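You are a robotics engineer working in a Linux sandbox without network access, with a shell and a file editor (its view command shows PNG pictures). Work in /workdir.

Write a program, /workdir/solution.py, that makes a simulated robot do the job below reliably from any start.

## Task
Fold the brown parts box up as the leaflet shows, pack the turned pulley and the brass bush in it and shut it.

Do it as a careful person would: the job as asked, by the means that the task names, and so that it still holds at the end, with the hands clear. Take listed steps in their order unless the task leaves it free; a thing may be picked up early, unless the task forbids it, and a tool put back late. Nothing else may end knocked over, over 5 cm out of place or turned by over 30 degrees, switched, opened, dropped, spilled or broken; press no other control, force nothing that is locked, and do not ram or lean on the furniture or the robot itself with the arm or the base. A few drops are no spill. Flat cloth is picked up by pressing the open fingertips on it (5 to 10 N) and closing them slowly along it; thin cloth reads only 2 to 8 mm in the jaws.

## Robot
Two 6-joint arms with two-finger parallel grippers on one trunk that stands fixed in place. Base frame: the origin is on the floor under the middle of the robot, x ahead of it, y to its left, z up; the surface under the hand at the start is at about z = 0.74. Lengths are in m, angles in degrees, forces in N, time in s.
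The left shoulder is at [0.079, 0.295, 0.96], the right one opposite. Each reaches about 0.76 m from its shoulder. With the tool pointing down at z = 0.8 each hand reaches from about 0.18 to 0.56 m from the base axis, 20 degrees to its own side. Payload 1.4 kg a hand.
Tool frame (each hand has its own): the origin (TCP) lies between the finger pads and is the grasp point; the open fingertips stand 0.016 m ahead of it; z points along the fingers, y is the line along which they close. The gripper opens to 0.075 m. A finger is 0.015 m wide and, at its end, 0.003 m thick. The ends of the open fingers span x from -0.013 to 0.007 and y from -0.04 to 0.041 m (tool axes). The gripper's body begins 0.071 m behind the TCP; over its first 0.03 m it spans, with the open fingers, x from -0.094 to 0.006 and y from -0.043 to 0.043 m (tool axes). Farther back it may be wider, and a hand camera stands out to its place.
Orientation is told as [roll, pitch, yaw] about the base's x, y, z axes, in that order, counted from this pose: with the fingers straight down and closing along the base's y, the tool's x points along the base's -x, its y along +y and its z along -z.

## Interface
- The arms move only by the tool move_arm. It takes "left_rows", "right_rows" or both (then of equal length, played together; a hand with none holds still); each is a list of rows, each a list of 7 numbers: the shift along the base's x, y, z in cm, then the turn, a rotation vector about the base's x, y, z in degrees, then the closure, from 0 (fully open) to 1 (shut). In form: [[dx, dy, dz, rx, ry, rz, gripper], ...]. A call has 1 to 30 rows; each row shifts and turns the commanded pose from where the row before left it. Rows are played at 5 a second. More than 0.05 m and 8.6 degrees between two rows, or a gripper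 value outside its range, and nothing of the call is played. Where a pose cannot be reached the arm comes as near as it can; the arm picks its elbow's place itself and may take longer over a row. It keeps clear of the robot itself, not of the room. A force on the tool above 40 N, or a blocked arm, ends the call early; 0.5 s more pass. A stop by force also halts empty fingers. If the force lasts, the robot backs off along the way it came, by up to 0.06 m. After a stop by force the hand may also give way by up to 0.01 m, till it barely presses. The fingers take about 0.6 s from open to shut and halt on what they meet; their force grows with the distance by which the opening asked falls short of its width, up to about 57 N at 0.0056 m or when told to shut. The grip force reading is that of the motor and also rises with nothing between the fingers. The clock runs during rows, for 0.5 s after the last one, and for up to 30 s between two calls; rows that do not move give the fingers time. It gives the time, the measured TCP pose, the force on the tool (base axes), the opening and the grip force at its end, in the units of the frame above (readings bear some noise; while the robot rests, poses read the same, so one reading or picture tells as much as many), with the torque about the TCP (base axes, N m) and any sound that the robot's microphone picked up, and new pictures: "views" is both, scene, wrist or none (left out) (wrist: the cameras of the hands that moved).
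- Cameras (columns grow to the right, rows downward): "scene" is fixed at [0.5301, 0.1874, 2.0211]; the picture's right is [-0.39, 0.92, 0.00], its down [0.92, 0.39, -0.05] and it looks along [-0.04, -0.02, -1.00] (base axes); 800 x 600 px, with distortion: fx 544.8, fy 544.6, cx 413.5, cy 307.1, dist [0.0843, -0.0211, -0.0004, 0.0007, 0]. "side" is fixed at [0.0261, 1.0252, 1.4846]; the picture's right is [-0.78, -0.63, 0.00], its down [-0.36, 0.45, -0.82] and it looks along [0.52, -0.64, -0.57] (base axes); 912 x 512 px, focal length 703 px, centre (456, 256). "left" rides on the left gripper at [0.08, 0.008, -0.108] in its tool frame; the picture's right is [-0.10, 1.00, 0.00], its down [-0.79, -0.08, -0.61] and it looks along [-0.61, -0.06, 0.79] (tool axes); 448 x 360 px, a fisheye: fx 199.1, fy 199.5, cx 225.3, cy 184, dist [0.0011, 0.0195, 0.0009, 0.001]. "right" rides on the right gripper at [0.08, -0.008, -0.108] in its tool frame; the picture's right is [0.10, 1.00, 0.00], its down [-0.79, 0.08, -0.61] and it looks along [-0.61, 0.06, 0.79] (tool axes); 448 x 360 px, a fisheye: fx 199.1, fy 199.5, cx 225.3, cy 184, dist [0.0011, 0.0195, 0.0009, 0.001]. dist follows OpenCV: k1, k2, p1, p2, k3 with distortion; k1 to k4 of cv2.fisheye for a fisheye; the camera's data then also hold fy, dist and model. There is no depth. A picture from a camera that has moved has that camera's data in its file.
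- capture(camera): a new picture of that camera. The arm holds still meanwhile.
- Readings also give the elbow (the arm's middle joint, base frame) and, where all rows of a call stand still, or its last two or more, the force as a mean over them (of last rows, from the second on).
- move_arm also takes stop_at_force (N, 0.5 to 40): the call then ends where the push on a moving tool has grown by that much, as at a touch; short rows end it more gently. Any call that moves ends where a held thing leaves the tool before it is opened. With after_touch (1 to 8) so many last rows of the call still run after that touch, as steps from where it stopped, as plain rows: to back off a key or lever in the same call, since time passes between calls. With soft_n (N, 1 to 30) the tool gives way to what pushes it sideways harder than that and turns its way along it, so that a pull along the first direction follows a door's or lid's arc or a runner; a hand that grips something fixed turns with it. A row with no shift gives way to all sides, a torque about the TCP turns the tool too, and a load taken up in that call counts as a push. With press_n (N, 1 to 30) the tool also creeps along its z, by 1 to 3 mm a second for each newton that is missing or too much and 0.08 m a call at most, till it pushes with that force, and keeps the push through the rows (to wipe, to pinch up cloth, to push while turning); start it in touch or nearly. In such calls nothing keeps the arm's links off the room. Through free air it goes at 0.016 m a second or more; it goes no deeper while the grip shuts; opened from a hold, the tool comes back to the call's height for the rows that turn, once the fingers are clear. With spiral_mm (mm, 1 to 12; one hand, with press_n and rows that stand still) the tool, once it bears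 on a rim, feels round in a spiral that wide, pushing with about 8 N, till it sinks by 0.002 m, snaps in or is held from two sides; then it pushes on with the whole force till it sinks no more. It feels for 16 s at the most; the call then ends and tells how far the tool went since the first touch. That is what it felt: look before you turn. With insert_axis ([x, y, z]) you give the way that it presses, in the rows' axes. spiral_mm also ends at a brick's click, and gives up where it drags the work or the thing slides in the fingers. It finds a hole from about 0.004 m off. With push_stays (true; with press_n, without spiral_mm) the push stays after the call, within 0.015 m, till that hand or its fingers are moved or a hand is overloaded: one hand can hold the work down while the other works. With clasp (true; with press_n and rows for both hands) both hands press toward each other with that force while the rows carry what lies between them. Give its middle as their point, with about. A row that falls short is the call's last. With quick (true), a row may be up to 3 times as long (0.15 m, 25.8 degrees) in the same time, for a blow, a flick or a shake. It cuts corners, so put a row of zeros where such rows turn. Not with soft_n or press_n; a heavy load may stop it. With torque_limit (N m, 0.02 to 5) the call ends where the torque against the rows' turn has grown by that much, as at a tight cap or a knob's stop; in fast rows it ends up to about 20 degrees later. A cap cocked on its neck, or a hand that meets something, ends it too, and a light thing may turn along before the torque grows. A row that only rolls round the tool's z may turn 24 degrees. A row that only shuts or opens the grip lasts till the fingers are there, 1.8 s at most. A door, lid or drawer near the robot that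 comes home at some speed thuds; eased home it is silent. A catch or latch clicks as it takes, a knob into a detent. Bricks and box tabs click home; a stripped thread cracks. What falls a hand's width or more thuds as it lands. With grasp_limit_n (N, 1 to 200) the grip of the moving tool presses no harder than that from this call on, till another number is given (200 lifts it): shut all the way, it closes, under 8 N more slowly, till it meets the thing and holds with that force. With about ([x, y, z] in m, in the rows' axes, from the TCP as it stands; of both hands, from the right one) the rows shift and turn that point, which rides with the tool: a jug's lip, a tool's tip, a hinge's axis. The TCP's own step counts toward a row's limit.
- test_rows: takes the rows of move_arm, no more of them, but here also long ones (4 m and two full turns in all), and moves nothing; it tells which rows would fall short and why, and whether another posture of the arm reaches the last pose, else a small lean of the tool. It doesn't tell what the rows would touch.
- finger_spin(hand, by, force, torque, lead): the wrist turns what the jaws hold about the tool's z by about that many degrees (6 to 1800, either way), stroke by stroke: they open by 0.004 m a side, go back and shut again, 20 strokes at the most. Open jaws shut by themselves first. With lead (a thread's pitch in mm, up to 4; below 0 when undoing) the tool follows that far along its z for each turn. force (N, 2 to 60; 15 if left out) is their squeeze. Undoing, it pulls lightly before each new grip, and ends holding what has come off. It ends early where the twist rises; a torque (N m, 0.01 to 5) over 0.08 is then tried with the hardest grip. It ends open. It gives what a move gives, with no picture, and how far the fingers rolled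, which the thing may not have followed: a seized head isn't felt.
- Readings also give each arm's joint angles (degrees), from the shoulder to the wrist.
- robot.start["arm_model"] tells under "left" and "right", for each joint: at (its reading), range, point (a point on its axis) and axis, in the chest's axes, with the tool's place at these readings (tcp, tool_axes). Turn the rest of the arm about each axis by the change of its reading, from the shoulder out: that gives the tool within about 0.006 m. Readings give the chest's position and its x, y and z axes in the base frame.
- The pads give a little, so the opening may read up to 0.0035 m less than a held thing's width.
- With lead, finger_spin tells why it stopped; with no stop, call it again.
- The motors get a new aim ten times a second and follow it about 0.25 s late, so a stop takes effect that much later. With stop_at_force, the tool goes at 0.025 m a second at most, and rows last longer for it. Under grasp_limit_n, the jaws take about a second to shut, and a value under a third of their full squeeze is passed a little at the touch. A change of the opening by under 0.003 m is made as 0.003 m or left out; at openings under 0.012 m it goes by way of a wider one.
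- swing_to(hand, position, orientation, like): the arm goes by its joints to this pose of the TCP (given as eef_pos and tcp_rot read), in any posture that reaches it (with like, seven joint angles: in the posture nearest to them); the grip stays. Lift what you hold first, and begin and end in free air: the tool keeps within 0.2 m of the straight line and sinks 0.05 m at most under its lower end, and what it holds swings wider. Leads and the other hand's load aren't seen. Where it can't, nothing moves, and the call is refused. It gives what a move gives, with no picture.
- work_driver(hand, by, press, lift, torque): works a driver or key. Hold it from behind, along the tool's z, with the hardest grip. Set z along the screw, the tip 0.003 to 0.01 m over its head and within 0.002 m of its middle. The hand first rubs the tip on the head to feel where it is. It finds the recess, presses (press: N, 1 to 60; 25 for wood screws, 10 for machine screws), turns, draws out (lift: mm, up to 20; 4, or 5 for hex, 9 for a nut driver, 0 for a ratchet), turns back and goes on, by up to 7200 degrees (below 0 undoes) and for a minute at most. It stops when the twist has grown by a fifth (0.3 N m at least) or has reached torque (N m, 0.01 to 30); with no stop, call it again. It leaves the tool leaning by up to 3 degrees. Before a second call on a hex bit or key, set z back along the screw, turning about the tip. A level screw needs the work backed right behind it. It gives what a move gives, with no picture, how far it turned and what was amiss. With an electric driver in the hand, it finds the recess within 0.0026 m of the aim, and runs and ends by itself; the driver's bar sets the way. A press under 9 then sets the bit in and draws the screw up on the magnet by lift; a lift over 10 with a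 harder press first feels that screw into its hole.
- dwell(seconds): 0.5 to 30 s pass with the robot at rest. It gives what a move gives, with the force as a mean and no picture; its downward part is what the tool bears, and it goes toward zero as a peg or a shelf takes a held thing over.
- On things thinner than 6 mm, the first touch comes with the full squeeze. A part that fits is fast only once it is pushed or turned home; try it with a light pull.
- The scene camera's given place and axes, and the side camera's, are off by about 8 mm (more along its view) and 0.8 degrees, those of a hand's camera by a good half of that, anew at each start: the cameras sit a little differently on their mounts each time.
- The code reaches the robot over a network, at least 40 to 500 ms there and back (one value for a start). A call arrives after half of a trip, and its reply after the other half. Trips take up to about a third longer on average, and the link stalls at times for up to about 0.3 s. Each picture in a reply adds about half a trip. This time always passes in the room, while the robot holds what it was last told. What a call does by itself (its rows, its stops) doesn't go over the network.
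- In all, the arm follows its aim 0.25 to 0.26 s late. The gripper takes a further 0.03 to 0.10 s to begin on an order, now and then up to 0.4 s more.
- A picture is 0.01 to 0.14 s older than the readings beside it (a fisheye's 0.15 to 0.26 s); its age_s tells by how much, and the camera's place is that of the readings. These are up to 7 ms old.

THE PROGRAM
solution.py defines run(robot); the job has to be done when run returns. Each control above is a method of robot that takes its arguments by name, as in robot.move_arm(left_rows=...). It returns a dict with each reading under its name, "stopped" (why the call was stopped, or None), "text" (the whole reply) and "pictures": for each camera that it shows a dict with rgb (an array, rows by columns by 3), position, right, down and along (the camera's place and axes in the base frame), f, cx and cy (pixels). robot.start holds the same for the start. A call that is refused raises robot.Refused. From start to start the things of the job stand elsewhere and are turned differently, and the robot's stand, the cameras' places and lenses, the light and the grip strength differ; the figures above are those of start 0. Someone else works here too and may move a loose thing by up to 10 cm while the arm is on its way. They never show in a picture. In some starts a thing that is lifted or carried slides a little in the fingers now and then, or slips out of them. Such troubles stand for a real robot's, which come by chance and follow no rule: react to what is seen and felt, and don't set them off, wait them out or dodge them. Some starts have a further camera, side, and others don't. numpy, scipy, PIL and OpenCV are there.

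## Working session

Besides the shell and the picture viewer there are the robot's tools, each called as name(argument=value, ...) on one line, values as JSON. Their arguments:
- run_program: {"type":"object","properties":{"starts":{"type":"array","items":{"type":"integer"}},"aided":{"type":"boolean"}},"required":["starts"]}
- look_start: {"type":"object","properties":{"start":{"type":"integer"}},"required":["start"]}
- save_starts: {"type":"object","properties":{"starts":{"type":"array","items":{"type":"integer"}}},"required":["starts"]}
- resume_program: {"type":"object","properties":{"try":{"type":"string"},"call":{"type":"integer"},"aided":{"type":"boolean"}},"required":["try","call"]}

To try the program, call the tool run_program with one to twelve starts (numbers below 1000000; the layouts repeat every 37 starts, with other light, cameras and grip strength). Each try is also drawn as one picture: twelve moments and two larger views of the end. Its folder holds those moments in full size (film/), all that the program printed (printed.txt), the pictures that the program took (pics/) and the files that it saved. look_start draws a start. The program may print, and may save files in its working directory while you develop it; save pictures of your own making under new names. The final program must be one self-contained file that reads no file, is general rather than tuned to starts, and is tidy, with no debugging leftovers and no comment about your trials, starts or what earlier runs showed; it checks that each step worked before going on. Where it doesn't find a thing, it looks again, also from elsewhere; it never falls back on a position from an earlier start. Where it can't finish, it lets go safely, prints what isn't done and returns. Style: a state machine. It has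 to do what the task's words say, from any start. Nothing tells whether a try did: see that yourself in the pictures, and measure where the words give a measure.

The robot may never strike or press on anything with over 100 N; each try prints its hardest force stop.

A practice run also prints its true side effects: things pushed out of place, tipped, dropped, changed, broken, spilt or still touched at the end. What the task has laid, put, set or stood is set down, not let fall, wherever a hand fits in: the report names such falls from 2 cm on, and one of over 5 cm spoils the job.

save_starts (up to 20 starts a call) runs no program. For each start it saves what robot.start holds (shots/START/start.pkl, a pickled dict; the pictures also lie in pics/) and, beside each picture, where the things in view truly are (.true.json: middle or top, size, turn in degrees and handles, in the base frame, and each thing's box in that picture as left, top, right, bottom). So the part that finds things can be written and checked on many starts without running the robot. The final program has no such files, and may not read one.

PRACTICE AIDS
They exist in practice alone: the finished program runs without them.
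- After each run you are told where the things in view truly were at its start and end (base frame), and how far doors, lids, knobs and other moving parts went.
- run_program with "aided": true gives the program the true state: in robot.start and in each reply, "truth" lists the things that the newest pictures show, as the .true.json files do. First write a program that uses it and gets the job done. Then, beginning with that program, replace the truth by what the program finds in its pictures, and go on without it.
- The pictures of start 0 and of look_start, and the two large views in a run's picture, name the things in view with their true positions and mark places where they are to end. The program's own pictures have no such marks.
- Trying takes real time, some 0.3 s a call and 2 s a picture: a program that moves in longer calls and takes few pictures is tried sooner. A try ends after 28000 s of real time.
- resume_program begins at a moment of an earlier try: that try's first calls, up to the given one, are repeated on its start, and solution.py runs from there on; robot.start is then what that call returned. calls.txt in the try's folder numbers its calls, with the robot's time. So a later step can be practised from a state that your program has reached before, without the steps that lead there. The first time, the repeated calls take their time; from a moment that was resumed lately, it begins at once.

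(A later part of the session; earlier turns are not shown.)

```bash
cd /workdir; cat src/f_poses.py; cat src/g_plan.py
```

```text
# ---------------------------------------------------------------- poses at the box, in the box frame

SIDE_NAME = {-1: 'left', 1: 'right'}
END_NAME = {-1: 'front', 1: 'back'}
EARS = (1, -1), (1, 1), (-1, -1), (-1, 1)
WALL_UP, WALL_AT_REST, EAR_IN, WALL_TOP, FLAP_EDGE = 88, 40, 76, 61, 282.5


def pressing(x, y, turn, z=CARD):
    return Pose(vec(x, y, z), turn, 0)


def jaws(front, lean, opening, force=NO_FORCE, step=8):
    """Jaws that open along Y and point toward +Y by `lean`, with the front finger's tip at a point."""
    return Pose(front + vec(0, cos(lean), sin(lean)) * opening / 2, pointing(0, lean, Y), opening, force, step)


def pinch(name, point, along, angles, flip, opening=0, step=15):
    """The pads on both faces of a panel, at a point and pointing in a direction given on the flat blank."""
    R, shift = panel_frame(name, angles)
    y, z = flip * R[:, 2], R @ along
    return Pose(R @ vec(*point, CARD / 2) + shift, np.column_stack([cross(y, z), y, z]), opening, step=step)


def ear_name(sx, sy):
    return f'{SIDE_NAME[sx]} {END_NAME[sy]} ear'


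def ear_pinch(sx, sy, angle, flip, opening=0, lift=0, side=WALL_UP):
    name = ear_name(sx, sy)
    return pinch(name, (sx * (127 + lift), sy * 96.3), -sx * X, {name: angle, PANELS[name].parent: side}, flip, opening)


def ear_holder(sx, sy):
    return pressing(-55 * sx, 12 - 124 * sy, pointing(90 - 90 * sx, tilt=20))


def wall_pinch(sx, flip, opening=0, lift=0):
    name = SIDE_NAME[sx] + ' side'
    return pinch(name, (sx * (128 + lift), 0), -sx * X, {name: 90}, flip, opening)


def flap_pinch(back_wall, flap, opening, out=0, lid=0):
    angles = {'back wall': back_wall, 'lid': lid, 'flap': min(flap, 120 - back_wall - lid)}
    along = vec(sin(8), -cos(8))
    return pinch('flap', (vec(22, 263) - out * along)[:2], along, angles, -1, opening, 12)


class Turn:
    """Poses of a pinch that turns a wing or the flap of the raised lid. The hand slants so that its body clears the
    flap, and on the way it takes the back wall from where it rests to an angle that suits the wrist."""

    def __init__(self, name, point, slant, flip, start, end, last_wall):
        self.name, self.point, self.along, self.flip = name, point, about_z(slant) @ -Y, flip
        self.start, self.end, self.rest, self.last_wall = start, end, springs_back_to(end), last_wall

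    def grip(self, wall, angle, opening=0, out=0):
        angles = {'back wall': np.interp(angle, [self.rest, self.end], [wall, self.last_wall]), self.name: angle}
        return pinch(self.name, (self.point - out * self.along)[:2], self.along, angles, self.flip, opening, 12)

    def key_poses(self):
        return [self.grip(WALL_AT_REST, angle, out=out) for angle, out in (
            (self.start, 45), (self.start, 0), (self.rest, 0), (self.end, 0), (self.rest, 45))]


# The wrist's range is too short for the left wing, which takes two pinches.
TURNS = (Turn('right wing', vec(119, 194), -12, -1, 0, 162, 62),
         Turn('left wing', vec(-119, 194), 26, -1, 0, 98, 38),
         Turn('left wing', vec(-119, 194), 12, 1, 50, 162, 62),
         Turn('flap', vec(0, 263), 14, -1, 0, 103, 25))


def lid_push(back_wall, lid, force=0., gap=0, lower=0, edge=232.5):
    """Shut fingers behind the lid, near its far edge or lower down."""
    angles, turn = {'back wall': back_wall, 'lid': lid}, pointing(0, 38 + .15 * lid, -Y)
    _, along, across = panel_frame('lid', angles)[0].T
    inward = -turn[:, 2] if back_wall + lid < 52 else along
    at = folded('lid', vec(0, edge), angles) - (21 + .15 * lid + lower) * inward - (2 + gap) * across
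    drag = along * np.interp(back_wall, [30, 70], [2, 0]) * (force > 0)
    return Pose(np.maximum(at, (-np.inf, -np.inf, 13)), turn, 0, across * force - drag, 14)


class Fold:
    """Poses of one fingertip that raises a panel lying on the table about its hinge."""

    POKE_LEAN = 9

    def __init__(self, name, length, heading, holder, end, lean=25, tilt=0, jam=0, hinge=None, opening=37.6, crease=150,
                 thrust=9):
        self.opening, self.crease, self.thrust = opening, crease, thrust
        self.name, self.length, self.heading, self.holder, self.end = name, length, heading, holder, end
        self.lean, self.tilt, self.jam, self.out = lean, tilt, jam, PANELS[name].out
        self.holding = 3 * self.out - 25 * Z
        self.hinge = vec(*PANELS[name].hinge[:2]) if hinge is None else hinge

    def ray(self, angle):
        return self.out * cos(angle) + Z * sin(angle)

    def polar(self, at):
        return np.hypot((at - self.hinge) @ self.out, at[2]), atan2(at[2], (at - self.hinge) @ self.out)

    def pose(self, at, lean, force=NO_FORCE, step=8, tilt=0):
        turn = pointing(self.heading, lean, -self.out, tilt)
        return Pose(at, turn, self.opening, force, step, pad_point(turn, self.out, self.opening))

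    def beyond(self, distance, height, lean=POKE_LEAN, force=NO_FORCE, step=5):
        return self.pose(self.hinge + self.out * (self.length + distance) + Z * height, lean, force, step)

    def poke(self, angle, push, lift, grow=0):
        """The pad pressed against the cut edge, which it takes along by friction."""
        at = self.hinge + self.ray(angle) * (self.length + grow * angle / 60)
        lean = self.POKE_LEAN - .4 * max(0, angle - 30)
        return self.pose(at, lean, lift * self.ray(angle + 90) - push * self.ray(angle), 6)

    def push(self, angle, start=9, load=1, gap=0):
        """The fingertip under the raised edge, then behind the panel."""
        along, across = self.ray(angle), self.ray(angle + 90)
        under = max(0, self.length * sin(min(start, 14)) - 1) / cos(self.lean)
        depth = np.interp(angle, [40, 80], [under, max(under, 12)])
        clear = CARD / 2 + gap + 3 * max(0, sin(angle - 90 + self.lean))
        edge = self.hinge + Z * CARD / 2 + along * self.length
        at = edge - across * clear - depth * self.ray(max(angle, 90 - self.lean))
        bending = self.crease * np.radians(.4 * angle + 8) / (self.length - depth) * np.clip((angle - start) / 15, 0, 1)
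        force = across * (bending + self.jam * max(0, angle - 131)) - along * np.interp(angle, [40, 70, 100], [5, 2, 0])
        return self.pose(at, self.lean, load * force, 8, self.tilt * np.interp(angle, [40, 100], [0, 1]))

    def key_poses(self):
        return [self.beyond(12, 0), self.beyond(8, 0, self.lean), self.push(90), self.push(self.end)]


SIDES = {SIDE_NAME[sx]: Fold(SIDE_NAME[sx] + ' side', 58.2, 90, pressing(-46 * sx, 0, pointing(90, 17, sx * X)), 150,
                             jam=.5) for sx in (-1, 1)}
FLAP = Fold('flap', 50, 0, pressing(0, 152, pointing(0, 25, Y)), 103, thrust=14)
INNER_WALL = Fold('inner wall', 60.6, 0, pressing(-19, 12, pointing(0, 15, -Y)), 85, hinge=vec(0, -123), thrust=11)
FRONT_WALL = Fold('front wall', 60, 0, INNER_WALL.holder, 86, lean=38, opening=0, crease=300)
FRONT_START = FRONT_WALL.beyond(65, 12, FRONT_WALL.lean, step=20)
ROLL_HOLDER = pressing(-25, 100, pointing(0, 15, -Y))
TOP_HOLDER = Pose(vec(0, -59, WALL_TOP), pointing(0, 38, Y), 7)
OFF_THE_TOP = Pose(vec(0, -160, 70), TOP_HOLDER.turn, 0)
BEFORE_TUCK = Pose(vec(0, -117, 148), TOP_HOLDER.turn, 58, step=25)
BACKSTOP = pressing(0, 62, pointing(0, 26, -Y), 0)
ON_THE_LID = pressing(0, -25, pointing(0), WALL_TOP + CARD)
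LAYING_BACK = [Pose(vec(-22, y, z), pointing(0, lean, Y), 0, -force * Z, 8) for y, z, lean, force in (
    (-20, 85, 38, 0), (85, 72, 38, 0), (112, 55, 34, 0), (140, 32, 30, 0), (160, 12, 25, 0), (165, CARD, 25, 8))]


# Shut fingers under the inner wall that lift the front wall off the table with it.
CURL = [FRONT_WALL.pose(vec(0, y, z), FRONT_WALL.lean, vec(0, 3, 1) * load)
        for y, z, load in ((-132, 10, 0), (-127, 23, .5), (-122, 35, 1), (-116, 44, 1))]


def roll(front_wall, bend, lean, opening=None, load=1):
    """Jaws astride the front wall: the rear finger rolls the inner wall over, the front one backs the wall."""
    angles = {'front wall': front_wall, 'wall top': bend / 2, 'inner wall': bend / 2}
    rear = folded('inner wall', vec(10, -161.4), angles)
    opening = opening or min(70, (rear[1] + 64.5) / cos(lean))
    force = panel_frame('inner wall', angles)[0][:, 2] * min(4, bend / 15 + 1) * load
    return jaws(rear - vec(0, cos(lean), sin(lean)) * opening, lean, opening, force, 6)


ROLL_UP = [roll(*row) for row in (
    (50, 35, 30, 55), (60, 48, 30, 55), (68, 62, 30, 55), (74, 76, 30, 55), (80, 88, 30, 55), (85, 100, 30))]
ROLL_OVER = [roll(88, 112, 28), roll(90, 72, 38)._replace(force=3 * Y), roll(90, 100, 30), roll(90, 112, 28),
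             roll(90, 125, 24), roll(90, 140, 20)]
ROLL_DOWN = [roll(90, 152, 14), roll(90, 162, 9), roll(90, 170, 5)]


def astride(height, opening, lean=0, force=NO_FORCE):
    """Jaws round the rolled front wall, the front finger against its outside."""
    return Pose(vec(10, -63.5 + max(opening, 11) / 2, height), pointing(0, lean, Y), opening, force, 4)


def tipped(pose, angle):
    """A pose that goes along as the box is tipped forward about its front edge."""
    R, edge = rotation(X * angle), -63 * Y
    return pose._replace(at=R @ (pose.at - edge) + edge, turn=R @ pose.turn)


OVER_THE_ROLL = shifted(astride(14, 50), 0, -9, 0)._replace(step=8)
ON_THE_ROLL = astride(35, 0)
UNDER_THE_FLAP = lid_push(0, 0, gap=5, edge=FLAP_EDGE)


class Tuck:
    """Open jaws astride the flap's crease: the front tip bends the flap in, the rear one brings the lid down."""

    FLAP_ARM, LID_ARM, LID_LENGTH, LID_TORQUE = 30, 78, 113, 70

    def __init__(self, lid, flap):
        angles, give = {'back wall': 89, 'lid': lid, 'flap': flap}, vec(0, 2)
        self.front = folded('flap', vec(0, 232.5 + self.FLAP_ARM), angles) + give
        self.rear = folded('lid', vec(0, 119.6 + self.LID_ARM), angles) + give
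        _, self.along_flap, across_flap = panel_frame('flap', angles)[0].T
        self.across_lid, self.flap = panel_frame('lid', angles)[0][:, 2], flap
        push = np.interp(flap, [55, 70, 95, 120], [0, 55, 95, 105]) / self.FLAP_ARM
        self.on_flap = across_flap * push
        self.lacking = self.LID_TORQUE - push * (self.FLAP_ARM + self.LID_LENGTH * cos(flap))
        self.across_flap = across_flap

    def front_only(self, lean, opening, gap=0):
        force = self.on_flap + self.along_flap * self.lacking / (self.LID_LENGTH * sin(self.flap))
        return jaws(self.front - gap * self.across_flap, lean, opening, force * (gap == 0))

    def both(self):
        line = self.rear - self.front
        force = self.on_flap + self.across_lid * self.lacking / self.LID_ARM
        return jaws(self.front, atan2(line[2], line[1]), norm(line), force)

    def rear_only(self, lean, opening, force):
        return jaws(self.rear - vec(0, cos(lean), sin(lean)) * opening, lean, opening, force)


def round_part(at, height, heading, tilt):
    """Open jaws round a part that lies on the table."""
    turn = pointing(heading, tilt=tilt)
    return Pose(at + vec(*5 * turn[:2, 2], height), turn, FULL_OPENING, step=8)


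def part_in_box(part, at, tilt=PACKING_TILT, heading=0):
    return Pose(at + Z * (CARD + part.grip), pointing(heading, tilt=tilt), step=8)


# ---------------------------------------------------------------- where to work

Station = namedtuple('Station', 'usual moments angles swing', defaults=((0,),))
STANDING = {'left side': 90, 'right side': 90}
WALLED = {name: 90 for name in NAMES if name.endswith(('side', 'ear'))}
ROLLED = {'front wall': 90, 'wall top': 82, 'inner wall': 98}


def stations():
    """For each stage: the box's usual place, the hands' most awkward poses there, how the box is folded, and the
    turns through which it arrives."""
    def both(worker, holder, poses):
        return [{worker: pose, other(worker): holder} for pose in poses]

    def folding(folds):
        return [moment for hand, fold in folds.items() for moment in both(hand, fold.holder, fold.key_poses())]

    def turning(sx, sy):
        grips = ((1, -20, 0), (1, 25, 0), (1, 148, 0), (1, 88, 50)) if sy > 0 else (
            (1, -20, 0), (1, 0, 0), (1, 70, 0), (1, 40, 50), (-1, 35, 0), (-1, 140, 0), (-1, 84, 50))
        poses = [ear_pinch(sx, sy, angle, sx * flip, lift=lift) for flip, angle, lift in grips]
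        moments = both(SIDE_NAME[sx], ear_holder(sx, sy), poses) + [{SIDE_NAME[-sx]: raised(ear_holder(sx, sy), 60)}]
        return Station(vec(385, 0, -90), moments, STANDING)

    def pinching(name, usual):
        poses = [pose for turn in TURNS if turn.name == name for pose in turn.key_poses()]
        return Station(usual, both('left', TOP_HOLDER, poses), WALLED | ROLLED | {'back wall': WALL_AT_REST})

    front = (both('right', INNER_WALL.holder, [INNER_WALL.beyond(15, 0), FRONT_START, *FRONT_WALL.key_poses()[1:]])
             + both('right', ROLL_HOLDER, [ROLL_UP[0], ROLL_OVER[4], astride(9, 0)])
             + [{'left': shifted(ROLL_HOLDER, -35, 0, 0)}])
    back = both('left', ON_THE_ROLL, [shifted(UNDER_THE_FLAP, 0, 35, z) for z in (0, 60)]
                + [lid_push(angle, 0, edge=FLAP_EDGE) for angle in (30, WALL_UP)])
    lid = (folding({'left': FLAP}) + both('left', TOP_HOLDER, [
        flap_pinch(0, 50, 30, 25), flap_pinch(50, 50, 0), shifted(lid_push(10, 0), 0, 55, 0), lid_push(88, 40)])
           + both('right', BACKSTOP, [Tuck(55, 116).both(), Tuck(90, 90).rear_only(0, 40, NO_FORCE)])
           + [{'right': pose} for pose in (OFF_THE_TOP, BEFORE_TUCK)]
           + [{'right': part_in_box(part, part.slot)} for part in PARTS])
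    return {'sides': Station(vec(385, 0, -90), folding(SIDES), {}),
            **{ear_name(*ear): turning(*ear) for ear in EARS},
            'front': Station(vec(360, -60, 0), front, WALLED, (-60, -40, -20, 0)),
            'back wall': Station(vec(355, -65, 0), back, WALLED | ROLLED),
            'right wing': pinching('right wing', vec(365, -110, 15)),
            'left wing': pinching('left wing', vec(430, -65, -8)),
            'flap': pinching('flap', vec(355, -65, 0)),
            'lid': Station(vec(355, -65, 0), lid, WALLED | ROLLED)}


STATIONS = stations()


def compose(places, offsets):
    """Places after moves that are given in the box frame."""
    return places + dot(about_z(places[..., 2]), offsets[..., None, :])


def from_column(points):
    """How far points are from the column that carries the trunk."""
    return np.maximum(points[..., 0] - 90, abs(points[..., 1]) - 130)


def push_choices():
    """Pushes of one fingertip on the flat blank's edge: the fingertip's way, and the blank's moves along it."""
    def covered(out, along):
        return on_blank(BLANK, RIM + out * RIM_OUT + along * cross(Z, RIM_OUT)) >= 0

    free = covered(-4, 11) & covered(-4, -11) & (norm(RIM_OUT) > 0)
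    for out, along in product((6, 16, 30), (-12, 0, 12)):
        free &= ~covered(out, along)
    ways, moves, gyration = [], [], 135
    for point, out in zip(RIM[free][::3] * (1, 1, 0), RIM_OUT[free][::3]):
        for slant, length in product((-12, 0, 12), (35, 70, 120, 170)):
            direction, lever = about_z(slant) @ -out, point - BLANK_MIDDLE
            rate = cross(lever, direction)[2] / gyration ** 2 + 1e-6
            pivot = BLANK_MIDDLE + cross(Z, direction) / rate
            turns = np.degrees(np.linspace(0, length, 5) * np.sign(rate) / norm(point - pivot))
            moves.append(pivot - about_z(turns) @ pivot + turns[:, None] * Z)
            ways.append([point + 20 * out, *placed(moves[-1], [point + out])[:, 0]])
    return np.array(ways), np.array(moves), RIM[free][::5]


class Planner:
    """Chooses places for the box and the parts, and ways to get them there."""

    OFFSETS = grid(span(140, 20), span(180, 20), span(50, 10))
    WAYS, MOVES, EDGE = push_choices()
    STANCES = [(hand, tilt, spin) for tilt in (0, 18, 35, -22) for spin in (0, 65, -65) for hand in HANDS]

    def __init__(self, rig, room):
        self.rig, self.room = rig, room
        self.shunned = {name: [] for name in STATIONS}
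        self.places = {name: self.best_place(name) for name in STATIONS}
        self.stances = np.zeros(room.SHAPE, int)
        for bit, (hand, tilt, spin) in enumerate(self.STANCES):
            self.stances |= (self.reach(hand, room.cells, tilt, spin) > 12).reshape(room.SHAPE) << bit

    def best_place(self, name):
        places = STATIONS[name].usual + self.OFFSETS
        return places[np.argmin(self.shortfall(name, places) + .04 * distance(self.OFFSETS, 0))]

    def shun(self, name, place):
        """Gives up a place at which a hand has lacked room."""
        self.shunned[name].append(place)
        self.places[name] = self.best_place(name)

    def reach(self, hand, points, tilt, spin=0):
        """The margin of a hand that faces away from its shoulder with its tip at these points."""
        R = about_z(azimuth(self.rig.arms[hand], points)) @ rotation(-Y * tilt) @ pointing(spin)
        return self.rig.margin(hand, points - R @ TIP, R)[0]

    def margin(self, hand, pose, places):
        R = about_z(places[:, 2]) @ pose.turn
        return self.rig.margin(hand, placed(places, [pose.at])[:, 0] - R @ pose.point, R)

    def shortfall(self, name, places):
        """By how many mm a stage's work lacks room at each of these places."""
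        station, reach, apart = STATIONS[name], np.inf, np.inf
        for moment in station.moments:
            margins, balls = zip(*(self.margin(hand, pose, places) for hand, pose in moment.items()))
            reach = np.minimum(reach, np.min(margins, 0))
            apart = np.minimum(apart, gap_between(*balls)) if len(balls) == 2 else apart
        touched = [pose.at for moment in station.moments for pose in moment.values() if pose.at[2] < 8]
        footing = self.room.on_table(placed(places, touched + [vec(-30, 30), vec(30, 30)])).min(1)
        card = placed(places, np.vstack(placed(grid([0], [0], station.swing), card_points(station.angles, 40))))
        trunk = np.where(card[..., 2] > 15, card[..., 0] - TRUNK_FRONT, from_column(card)).min(1)
        lacks = (12 - reach, 22 - apart, 25 - footing, 20 - self.room.from_leaflet(card).min(1), 15 - trunk,
                 *(45 - distance(places, place) for place in self.shunned[name]))
        return sum(np.maximum(lack, 0) for lack in lacks)

    def suits(self, name, place, lenience=0):
        here, there = self.shortfall(name, np.array([place, self.places[name]]))
        return here < there + 8 + 2 * lenience and distance(place, self.places[name]) < 35 + 6 * lenience

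    def stances_for(self, ways):
        """The stances, as bits, that can push along these ways. Fingers that point along their way would dig in."""
        bits = np.bitwise_and.reduce(self.room.lookup(self.stances, ways), -1)
        course = np.diff(ways, axis=-2)
        outward_share = {hand: cos(atan2(course[..., 1], course[..., 0]) - azimuth(arm, ways[..., 1:, :]))
                         for hand, arm in self.rig.arms.items()}
        for bit, (hand, tilt, _) in enumerate(self.STANCES):
            bits &= ~(((tilt * outward_share[hand]).max(-1) > 9) << bit)
        return bits

    def push(self, place, goal, parts, futile):
        """The first of a row of pushes that takes the flat blank to a goal: stance, fingertip's way, next place."""
        def leeway(places):
            edge = placed(places, self.EDGE)
            room = [self.room.from_leaflet(edge) - 25, from_column(edge) - 10, *(norm(edge - at) - 50 for at in parts)]
            return np.minimum(np.min(room, (0, -1)), self.room.on_table(placed(places, [BLANK_MIDDLE]))[..., 0] - 90)

        beam, firsts, best = place[None], None, (np.inf, None)
        least = min(0, leeway(place) - 3)
        for depth in range(7):
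            tips = placed(beam, self.WAYS.reshape(-1, 3)).reshape(len(beam), *self.WAYS.shape)
            stances = self.stances_for(tips)
            good = (stances > 0) & (self.room.on_table(tips).min(-1) > 15)
            for at in parts:
                good &= norm(tips - at).min(-1) > 55
            for at in futile:
                good &= norm(tips[..., 0, :] - at) > 25
            origin, choice = np.nonzero(good)
            places = compose(beam[origin, None], self.MOVES[choice][:, [2, 4]])
            cost = distance(places[:, 1], goal) + np.where(leeway(places).min(1) < least, np.inf, 0)
            order = np.argsort(cost)[:np.isfinite(cost).sum()]
            if not len(order):
                break
            keep = order[np.sort(np.unique(np.rint(places[order, 1] / (30, 30, 10)), True, axis=0)[1])[:25]]
            if firsts is None:
                openers = [(stances[0, k], tips[0, k], after) for k, after in zip(choice, places[:, 1])]
            beam, firsts = places[keep, 1], keep if firsts is None else firsts[origin[keep]]
            best = min(best, (cost[keep[0]] + 20 * depth, firsts[0]), key=lambda entry: entry[0])
            if cost[keep[0]] < 20:
                break
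        if best[1] is None:
            raise Setback('there is no way to push the blank')
        bits, way, after = openers[best[1]]
        return self.STANCES[int(bits & -bits).bit_length() - 1], way, after

    def route(self, place, goal, angles):
        """Places on the way to a goal, bent to the right as far as the card needs to clear the leaflet."""
        count = int(distance(place, goal) / 12) + 2
        bulge = np.minimum(1, 2 - abs(np.linspace(-2, 2, count)))[:, None] * -Y
        routes = way_between(place, goal, count) + np.multiply.outer((0, 25, 50, 75, 100), bulge)
        gaps = self.room.from_leaflet(placed(routes, card_points(angles))).min(-1)
        return routes[np.argmax(np.minimum(gaps.min(1), min(45, *gaps[0, [0, -1]])))]

    def carry(self, place, goal, angles):
        """The grip on a side wall that takes the box farthest toward a goal, and the places on the way."""
        places = self.route(place, goal, angles)
        best = None
        for hand, sx, flip in product(HANDS, (-1, 1), (1, -1)):
            margin = np.minimum(*(self.margin(hand, wall_pinch(sx, flip, lift=lift), places)[0] for lift in (0, 40)))
            count = np.cumprod(margin > 3).sum()
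            if count > 1 and (best is None or (count, margin[:count].min()) > best[0]):
                best = (count, margin[:count].min()), (hand, sx, flip, places[:count])
        if best is None:
            raise Setback('no hand reaches a side of the box')
        return best[1]

    def work_area(self, place):
        """Points that the card or a fingertip will pass."""
        points = []
        for name, station in STATIONS.items():
            points += [*placed(self.route(place, self.places[name], station.angles), card_points(station.angles)),
                       placed(self.places[name], [pose.at for moment in station.moments for pose in moment.values()])]
            place = self.places[name]
        return cKDTree(np.vstack(points) * (1, 1, 0))

    def spot(self, area, origin, tilt, others):
        """A place on the table where a part is out of the way."""
        cells = self.room.cells
        cells = cells[(self.room.on_table(cells) > 40) & (cells[:, 0] > 210) & (cells[:, 1] < 50)]
        good = (self.reach('right', cells, tilt) > 12) & (self.reach('right', cells, PACKING_TILT) > 25)
        for at in others:
            good &= norm(cells - at) > 75
        cells = cells[good]
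        if not len(cells):
            raise Setback('there is no room for the parts')
        return cells[np.argmax(np.minimum(area.query(cells)[0], 100) + np.minimum(self.room.on_table(cells), 70) / 2
                               - .04 * norm(cells - origin))]
```

```bash
cd /workdir; cat src/h_hands.py
```

```text
# ---------------------------------------------------------------- looking and handling

class Hands:
    """What the robot can do at the box and with the parts."""

    def __init__(self, robot):
        self.room = Room()
        self.rig = Rig(robot, self.room)
        self.arms = self.rig.arms
        self.box = Tracker(self.arms)
        self.planner = self.station = None
        self.parts, self.packed, self.near_misses, self.futile = {}, {}, Counter(), []

    def go(self, hand, *poses, **options):
        self.rig.move(hand, [in_world(self.box.place, pose) for pose in poses], **options)

    def in_box(self, at):
        return (at - vec(*self.box.place[:2])) @ about_z(self.box.place[2])

    def reaches(self, hand, pose):
        return self.rig.margin_of(hand, in_world(self.box.place, pose)) > -4

    def tip(self, hand, point=TIP):
        return self.in_box(self.arms[hand].measured(point).at)

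    def view(self, hand):
        return View(self.rig.picture(hand), self.arms[hand], View.AHEAD[self.room.on_table(View.AHEAD) > 10])

    def fly(self, hand, pose, rest=0):
        self.mind_the_box()
        self.rig.fly(hand, pose, rest)

    def park(self, *hands):
        self.mind_the_box()
        for hand in hands:
            self.rig.park(hand)

    def mind_the_box(self):
        if self.box.place is not None:
            self.rig.clutter = np.vstack([self.box.points(), *(at + 20 * Z for at in self.parts.values())])

    def viewpoint(self, hand, at, tilts=(0, 15, 30), spin=0, lean=0):
        """The pose nearest to a world point that the hand can take."""
        arm = self.arms[hand]
        for near in sorted(at + grid(span(160, 32), span(224, 32), [0]), key=lambda near: norm(near - at)):
            for tilt in tilts:
                pose = outward(arm, near, tilt, spin, lean, 0)
                if self.rig.margin_of(hand, pose) > 15 and self.rig.apart(hand, pose) > 30:
                    return pose
        raise NoWay(f'the {hand} hand has no room to look')

    def look(self, hand, guesses=({},), at=vec(0, 30, 150)):
        """Finds the box from above a point of it, else from other places, else anywhere on the table."""
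        views = []
        for shift in (0, 0, 0), (-60, 0, 50), (0, 0, 110):
            target = placed(self.box.place, [at])[0] + shift
            target = np.maximum(target, (0, -np.inf, self.box.points()[:, 2].max() + 50))
            self.fly(hand, self.viewpoint(hand, target), 3)
            views.append(self.view(hand))
            if self.box.locate(views[-1], guesses):
                return
        last = self.box.place
        for self.box.place in self.box.search(views + [View(self.rig.picture('scene'))]):
            if any(self.box.locate(view, guesses) for view in views):
                return
        self.box.place = last
        raise Setback('the box does not show as expected')

    def above(self, hand, pose, height):
        """A world pose raised by a height, or by less where the arm's reach ends."""
        heights = np.linspace(height, .6 * height, 5)
        return raised(pose, max(heights, key=lambda z: min(self.rig.margin_of(hand, raised(pose, z)), 8)))

    def glance(self, hand, guesses):
        """Finds the box from where a hand is. A picture that surprises gives way to a second one."""
        place, angles = self.box.place, dict(self.box.angles)
        if self.box.locate(self.view(hand), guesses) and distance(self.box.place, place) < 12:
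            return True
        self.box.place, self.box.angles = place, angles
        self.rig.wait(1)
        return self.box.locate(self.view(hand), guesses)

    def approach(self, hand, pose, height=100, guesses=({},)):
        """Goes above a pose at the box and makes sure that the box is still in its place, unless it is being held."""
        before = self.box.place
        pose = self.above(hand, in_world(before, pose), height)
        self.fly(hand, pose, 3)
        if not self.glance(hand, guesses) and self.tip(other(hand))[2] > WALL_TOP + 10:
            self.look(hand)
            self.fly(hand, pose)
        if distance(self.box.place, before) > 25:
            raise Setback('the box has been moved')

    def hold(self, hand, pose, force=-18 * Z, height=100, guesses=({},)):
        self.approach(hand, pose, height, guesses)
        aim = self.come_down(hand, in_world(self.box.place, pose._replace(force=force)), 12)
        self.rig.move(hand, [raised(aim, 0, step=5), aim], rest=1)
        if norm((self.tip(hand) - pose.at) * (.5, .5, 1)) > 14:
            raise Setback(f'the {hand} hand has no hold on the box')

    def come_down(self, hand, pose, height):
        """Stops above a world pose, and gives the pose to aim at in order to arrive there."""
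        above = raised(pose, height, step=12)
        self.rig.move(hand, [above], rest=1)
        return shifted(pose, *np.clip(above.at - self.arms[hand].measured(pose.point).at, -5, 5) * (1, 1, 0))

    def withdraw(self, hand, length=70):
        """Takes the force off and draws the fingers back the way they point, or up if there is no room for that."""
        pose = self.arms[hand].aimed()
        ends = (pose._replace(at=pose.at + length * way, step=15) for way in (-pose.turn[:, 2], Z))
        self.rig.move(hand, [pose, max(ends, key=lambda end: min(self.rig.margin_of(hand, end), -8))])

    def let_go(self, hand):
        self.withdraw(hand)
        self.park(hand)

    # -------- moving the box

    def push_blank(self, goal):
        before = self.box.place
        (hand, tilt, spin), way, after = self.planner.push(before, goal, list(self.parts.values()), self.futile)
        poses = [outward(self.arms[hand], at, tilt, spin, opening=0)._replace(force=-2.5 * Z, step=10) for at in way]
        self.park(other(hand))
        self.fly(hand, self.above(hand, poses[0], 100), 3)
        if self.box.locate(self.view(hand), calibrate=True) and distance(self.box.place, before) > 12:
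            return
        self.futile.append(way[0])
        self.rig.move(hand, [raised(poses[0], 25, step=15), raised(poses[0], 0, step=5), *poses], rest=1)
        course = (way[-1] - way[-2]) / norm(way[-1] - way[-2])
        lag = np.clip((way[-1] - self.arms[hand].measured().at) @ course, 0, 25)
        if self.rig.margin_of(hand, farther := shifted(poses[-1], *lag * course)) > 5 < lag:
            self.rig.move(hand, [farther], rest=1)
        back = shifted(poses[-1], *-8 * course)
        self.rig.move(hand, [raised(back, 0), self.above(hand, back, 50)])
        self.box.place, self.box.anchor = after, None
        self.look(hand)
        if distance(self.box.place, before) > .4 * distance(after, before):
            self.futile.clear()

    def carry_box(self, goal):
        hand, sx, flip, places = self.planner.carry(self.box.place, goal, self.box.angles)
        self.park(other(hand))
        self.approach(hand, wall_pinch(sx, flip, 40), 80)
        self.go(hand, wall_pinch(sx, flip, 40))
        self.pinch_card(hand, wall_pinch(sx, flip))
        self.rig.move(hand, [in_world(place, wall_pinch(sx, flip, lift=1)) for place in places[1:]], rest=2)
        self.box.place = places[-1]
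        self.go(hand, wall_pinch(sx, flip, 25))
        self.rig.move(hand, [self.above(hand, in_world(self.box.place, wall_pinch(sx, flip, 25)), 60)])
        self.look(hand)

    def pinch_card(self, hand, pose):
        self.go(hand, pose, rest=3, grasp_limit_n=200)
        if not 1 < self.arms[hand].opening < 4.5:
            raise Setback(f'the {hand} hand has missed the card')

    def bring_to(self, station):
        """Pushes the flat blank, or carries the box by a side, to where both hands can do a stage's work."""
        self.station = None
        for _ in range(14):
            if self.planner.suits(station, self.box.place, self.near_misses[station]):
                self.station = station
                return
            self.near_misses[station] += distance(self.box.place, self.planner.places[station]) < 70
            walled = all(self.box.angles[fold.name] > 70 for fold in SIDES.values())
            (self.carry_box if walled else self.push_blank)(self.planner.places[station])
        raise Setback('the box does not get to its place')

    # -------- folding

    def poke(self, hand, fold, top, push, grow=0):
        """Lifts a flat panel by its cut edge till the crease keeps it a little off the table."""
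        self.go(hand, fold.beyond(11, 12, step=20), fold.beyond(7, 0), fold.beyond(7, 0, force=-3 * Z),
                fold.beyond(0, 0, force=-3 * Z - 2 * fold.out), fold.beyond(0, 0, force=-4 * Z - push * fold.out))
        lead = reached = 0
        for goal in top / 2, top * .8, *[top] * 5:
            poses = [fold.poke(angle, np.interp(angle, [33, 48], [push, 7]), min(1.5, angle / 15) + lead, grow)
                     for angle in sweep(reached, goal, 4)[1:]]
            self.go(hand, *poses, rest=1)
            at = self.tip(hand, poses[-1].point)
            radius, angle = fold.polar(at)
            if radius < fold.length - 15:
                self.go(hand, fold.pose(at + 2 * Z, fold.POKE_LEAN), fold.beyond(25, at[2] + 2, step=12))
                return False
            if angle > top - 2:
                break
            lead, reached = lead + .08 * (goal - angle), goal
        self.rig.wait(4)
        self.go(hand, fold.poke(top, 3, 0, grow), fold.poke(.75 * top, 2, 0, grow), fold.poke(.5 * top, 1, 0, grow),
                fold.beyond(25, .7 * fold.length * sin(top), step=12))
        return angle > top - 10

    def fold_over(self, hand, fold):
        """Folds a panel from where it is far enough over to spring back to its place, and looks at the result."""
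        start = self.box.angles[fold.name]
        self.park(hand)
        self.hold(other(hand), fold.holder, fold.holding)
        loose, self.box.angles = self.box.angles, {**self.box.angles, 'back wall': 0, 'lid': 0}
        if start < 25:
            self.approach(hand, fold.beyond(10, 0))
            any(self.poke(hand, fold, 33, fold.thrust + more) for more in (0, 2, 4))
            self.go(hand, fold.beyond(9, 7, fold.lean, step=10), fold.beyond(7, 0, fold.lean, -3 * Z), rest=1)
            start, error = 9, Z * np.clip(self.tip(hand, fold.push(0).point)[2] - .3, -3, 3)
            entry = [fold.beyond(6, 1, fold.lean), fold.push(start, load=0)]
        else:
            entry, error = [fold.push(start, load=0, gap=15)], 0
            self.approach(hand, entry[0], 60)
        angles = np.r_[np.arange(start, 40, 6), np.arange(max(start, 40), fold.end, 8), fold.end]
        poses = entry + [fold.push(angle, start) for angle in angles]
        self.go(hand, *(pose._replace(at=pose.at + error) for pose in poses), rest=1)
        self.rig.wait(8)
        self.go(hand, *(fold.push(angle, load=0) for angle in np.linspace(fold.end, .6 * fold.end - 14, 6)))
        self.box.angles = {**loose, fold.name: springs_back_to(fold.end)}
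        self.withdraw(hand)
        self.withdraw(other(hand))
        watcher = other(hand) if fold.end > 120 else hand
        self.park(other(watcher))
        self.look(watcher, between({fold.name: (0, 112)}), fold.hinge - 70 * fold.out + 150 * Z)
        return self.box.angles[fold.name]

    def turn_ear(self, sx, sy):
        """Turns an ear past its place, with a new pinch where the wrist's range ends, and looks at the result."""
        hand, name, holder = SIDE_NAME[sx], ear_name(sx, sy), ear_holder(sx, sy)
        guesses = between({name: (-40, 104)}, 8)
        self.park(hand)
        self.hold(other(hand), holder, -8 * Z, guesses=guesses)
        while (start := self.box.angles[name]) < EAR_IN:
            angles = sweep(start, 148 if sy > 0 else 140, 4)
            counts = {flip: np.cumprod([self.reaches(hand, ear_pinch(sx, sy, angle, flip)) for angle in angles]).sum()
                      for flip in (1, -1)}
            flip = max(counts, key=counts.get)
            end = angles[max(counts[flip] - 1, 0)]
            rest = springs_back_to(end)
            if rest < max(start, 0) + 5:
                raise NoWay(f'the {hand} hand cannot turn the {name}')
            self.approach(hand, ear_pinch(sx, sy, start, flip, 45), 75)
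            self.go(hand, ear_pinch(sx, sy, start, flip, 45))
            self.go(other(hand), holder._replace(force=-18 * Z))
            self.pinch_card(hand, ear_pinch(sx, sy, start, flip))
            self.go(hand, *(ear_pinch(sx, sy, angle, flip) for angle in sweep(start, end, 7)), rest=1)
            self.rig.wait(8)
            self.box.angles[name] = rest
            self.go(hand, *(ear_pinch(sx, sy, angle, flip) for angle in sweep(end, rest, 7)),
                    ear_pinch(sx, sy, rest, flip, side=92))
            self.go(hand, ear_pinch(sx, sy, rest, flip, 25, side=90))
            self.go(other(hand), holder)
            self.go(hand, ear_pinch(sx, sy, rest, flip, 25, 50, side=90))
        self.withdraw(other(hand))
        self.park(hand)
        self.approach(other(hand), holder, guesses=guesses)
        return self.box.angles[name]

    # -------- the parts

    def spot_part(self, view, part, middle, reach):
        """The part's place if it shows clearly in this view."""
        def allowed(points):
            return (self.room.on_table(points) > 5) & (self.room.from_leaflet(points) > 30)

        at, clarity = find_part(view, part, middle, reach, allowed)
        return at if clarity > .37 else None

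    def find(self, part):
        """Looks for a part where it was last seen, then over the table's right half and the box."""
        spots = [self.parts[part.name]] if part.name in self.parts else []
        self.park('left')
        for at in spots + [vec(350, -250), vec(520, -200), vec(400, 0), vec(280, -100)]:
            self.fly('right', self.viewpoint('right', at + Z * max(150, self.box.points()[:, 2].max() + 40)), 3)
            found = self.spot_part(self.view('right'), part, at, 170)
            if found is not None:
                self.parts[part.name] = found
                return found
        self.parts.pop(part.name, None)
        raise Setback(f'the {part.name} is nowhere to be seen')

    def inside(self, at):
        return bool(np.all(abs(self.in_box(at)[:2]) < (75, 45)))

    def grip_in_box(self, part):
        """The pose, if there is one, in which the fingers fit between a part, the walls and the other part."""
        at, opening = self.in_box(self.parts[part.name]), part.flange + 10
        for heading, room in (0, 54 - abs(at[1] - 2)), (90, 88 - abs(at[0])):
            pose = part_in_box(part, at, heading=heading)._replace(opening=opening)
            tips = at + np.outer((-.5, .5), pose.turn[:, 1] * opening)
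            if room > opening / 2 + 17 and all(norm(tips - taken).min() > 36 for taken in self.packed.values()):
                return in_world(self.box.place, pose)
        return None

    def other_things(self, part):
        return np.vstack([self.box.points(), *(at for name, at in self.parts.items() if name != part.name)])

    def grip_for(self, part, tilts):
        """The first tilt with which the open fingers reach a part, and the pose that is clearest of other things."""
        at, others = self.parts[part.name], self.other_things(part)
        heading = azimuth(self.arms['right'], at)
        if self.inside(at) and (pose := self.grip_in_box(part)):
            return PACKING_TILT, pose
        at = at + X * np.clip(TRUNK_FRONT + 35 - at[0], 0, 6)
        for tilt in tilts if at[0] - part.flange / 2 > TRUNK_FRONT else ():
            poses = [round_part(at, part.grip, heading + spin, tilt) for spin in (0, 25, -25, 50, -50, 80, -80)]
            poses = [pose for pose in poses if min(self.rig.margin_of('right', raised(pose, z)) for z in (0, 60)) > 5]
            if poses:
                return tilt, max(poses, key=lambda pose: min(45, *(
                    norm(others - pose.at - y * pose.turn[:, 1]).min() for y in (-42, 42))))
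        return None, None

    def close_on(self, hand, part, pose, squeeze):
        self.rig.move(hand, [pose], rest=1)
        self.rig.move(hand, [pose._replace(opening=0)], rest=4, grasp_limit_n=20)
        self.rig.move(hand, [pose._replace(opening=0)], rest=1, grasp_limit_n=squeeze)
        if abs(self.arms[hand].opening - part.width) > 5 and abs(self.arms[hand].opening - part.flange) > 3:
            raise Setback(f'the fingers have missed the {part.name}')

    def fetch_plan(self, part):
        """The hand and the poses that take a part to a free place nearby which is well in the right hand's reach."""
        def way(heading, tilt):
            grip = round_part(at, 8, heading, tilt)
            return [*(shifted(grip, *-back * grip.turn[:, 2]) for back in (70, 35)), grip,
                    round_part(goal, 8, heading, tilt), round_part(goal, 60, heading, .7 * tilt)]

        def margin(plan):
            return min(self.rig.margin_of(plan[0], pose) for pose in plan[1])

        at = self.parts[part.name]
        goals = at + 80 * about_z(np.arange(0, 360, 15))[..., 0]
        merits = (self.planner.reach('right', goals, PACKING_TILT), cKDTree(self.other_things(part)).query(goals)[0],
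                  self.room.on_table(goals))
        goal = goals[np.argmax(np.minimum(merits, 50).sum(0))]
        ways = [way(heading, tilt) for heading in range(-90, 91, 15) for tilt in (-34, -20, 5, 25, 42)]
        plan = max(product(HANDS, ways), key=margin)
        if margin(plan) < -8:
            raise Setback(f'the {part.name} is out of reach')
        return plan

    def fetch(self, part):
        """Draws a part out that lies too far off for the right hand, or under the trunk's edge."""
        hand, (entry, _, grip, end, above) = self.fetch_plan(part)
        self.park(other(hand))
        self.fly(hand, entry)
        self.close_on(hand, part, grip, 20)
        self.rig.move(hand, [raised(grip, 6, opening=0), raised(end, 6, opening=0), end._replace(opening=0)], rest=1)
        self.rig.move(hand, [end], rest=2, grasp_limit_n=200)
        self.rig.move(hand, [above])
        self.parts[part.name] = end.at * (1, 1, 0)

    def pick(self, part, tilts):
        for _ in range(5):
            self.find(part)
            tilt, pose = self.grip_for(part, tilts)
            if pose is None:
                self.fetch(part)
                continue
            self.fly('right', raised(pose, 60), 3)
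            found = self.spot_part(self.view('right'), part, pose.at, 130)
            if found is not None and norm(found - self.parts[part.name]) < 9:
                break
        else:
            raise Setback(f'the {part.name} does not stay in its place')
        pose = self.come_down('right', pose, 20)
        self.close_on('right', part, pose, 200)
        self.rig.carrying = True
        del self.parts[part.name]
        return tilt, pose._replace(opening=0)

    def set_down(self, part, start, end, height):
        """Carries the held part from one world pose to another at a height, and lets it go there."""
        arm = self.arms['right']
        self.rig.move('right', [raised(start, height, step=15)])
        self.rig.move('right', [raised(end, height + start.at[2] - end.at[2], step=25)], rest=1)
        if arm.opening < part.width - 8:
            raise Setback(f'the {part.name} has slipped out of the fingers')
        end = self.come_down('right', end, 15)
        self.rig.move('right', [end._replace(force=-1.5 * Z, step=4)], rest=1)
        self.rig.carrying = False
        opening = arm.opening + 12
        self.rig.move('right', [end._replace(opening=opening)], rest=2)
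        self.rig.move('right', [raised(end, height, opening=opening, step=15)])
        self.parts[part.name] = end.at * (1, 1, 0)

    def put_aside(self, part, area):
        tilt, start = self.pick(part, (PACKING_TILT, 5, 25, -10, 35, -20, -28, 42, 48))
        spot = self.planner.spot(area, start.at, tilt, self.parts.values())
        self.set_down(part, start, outward(self.arms['right'], spot + part.grip * Z, tilt, opening=0), 30)
```

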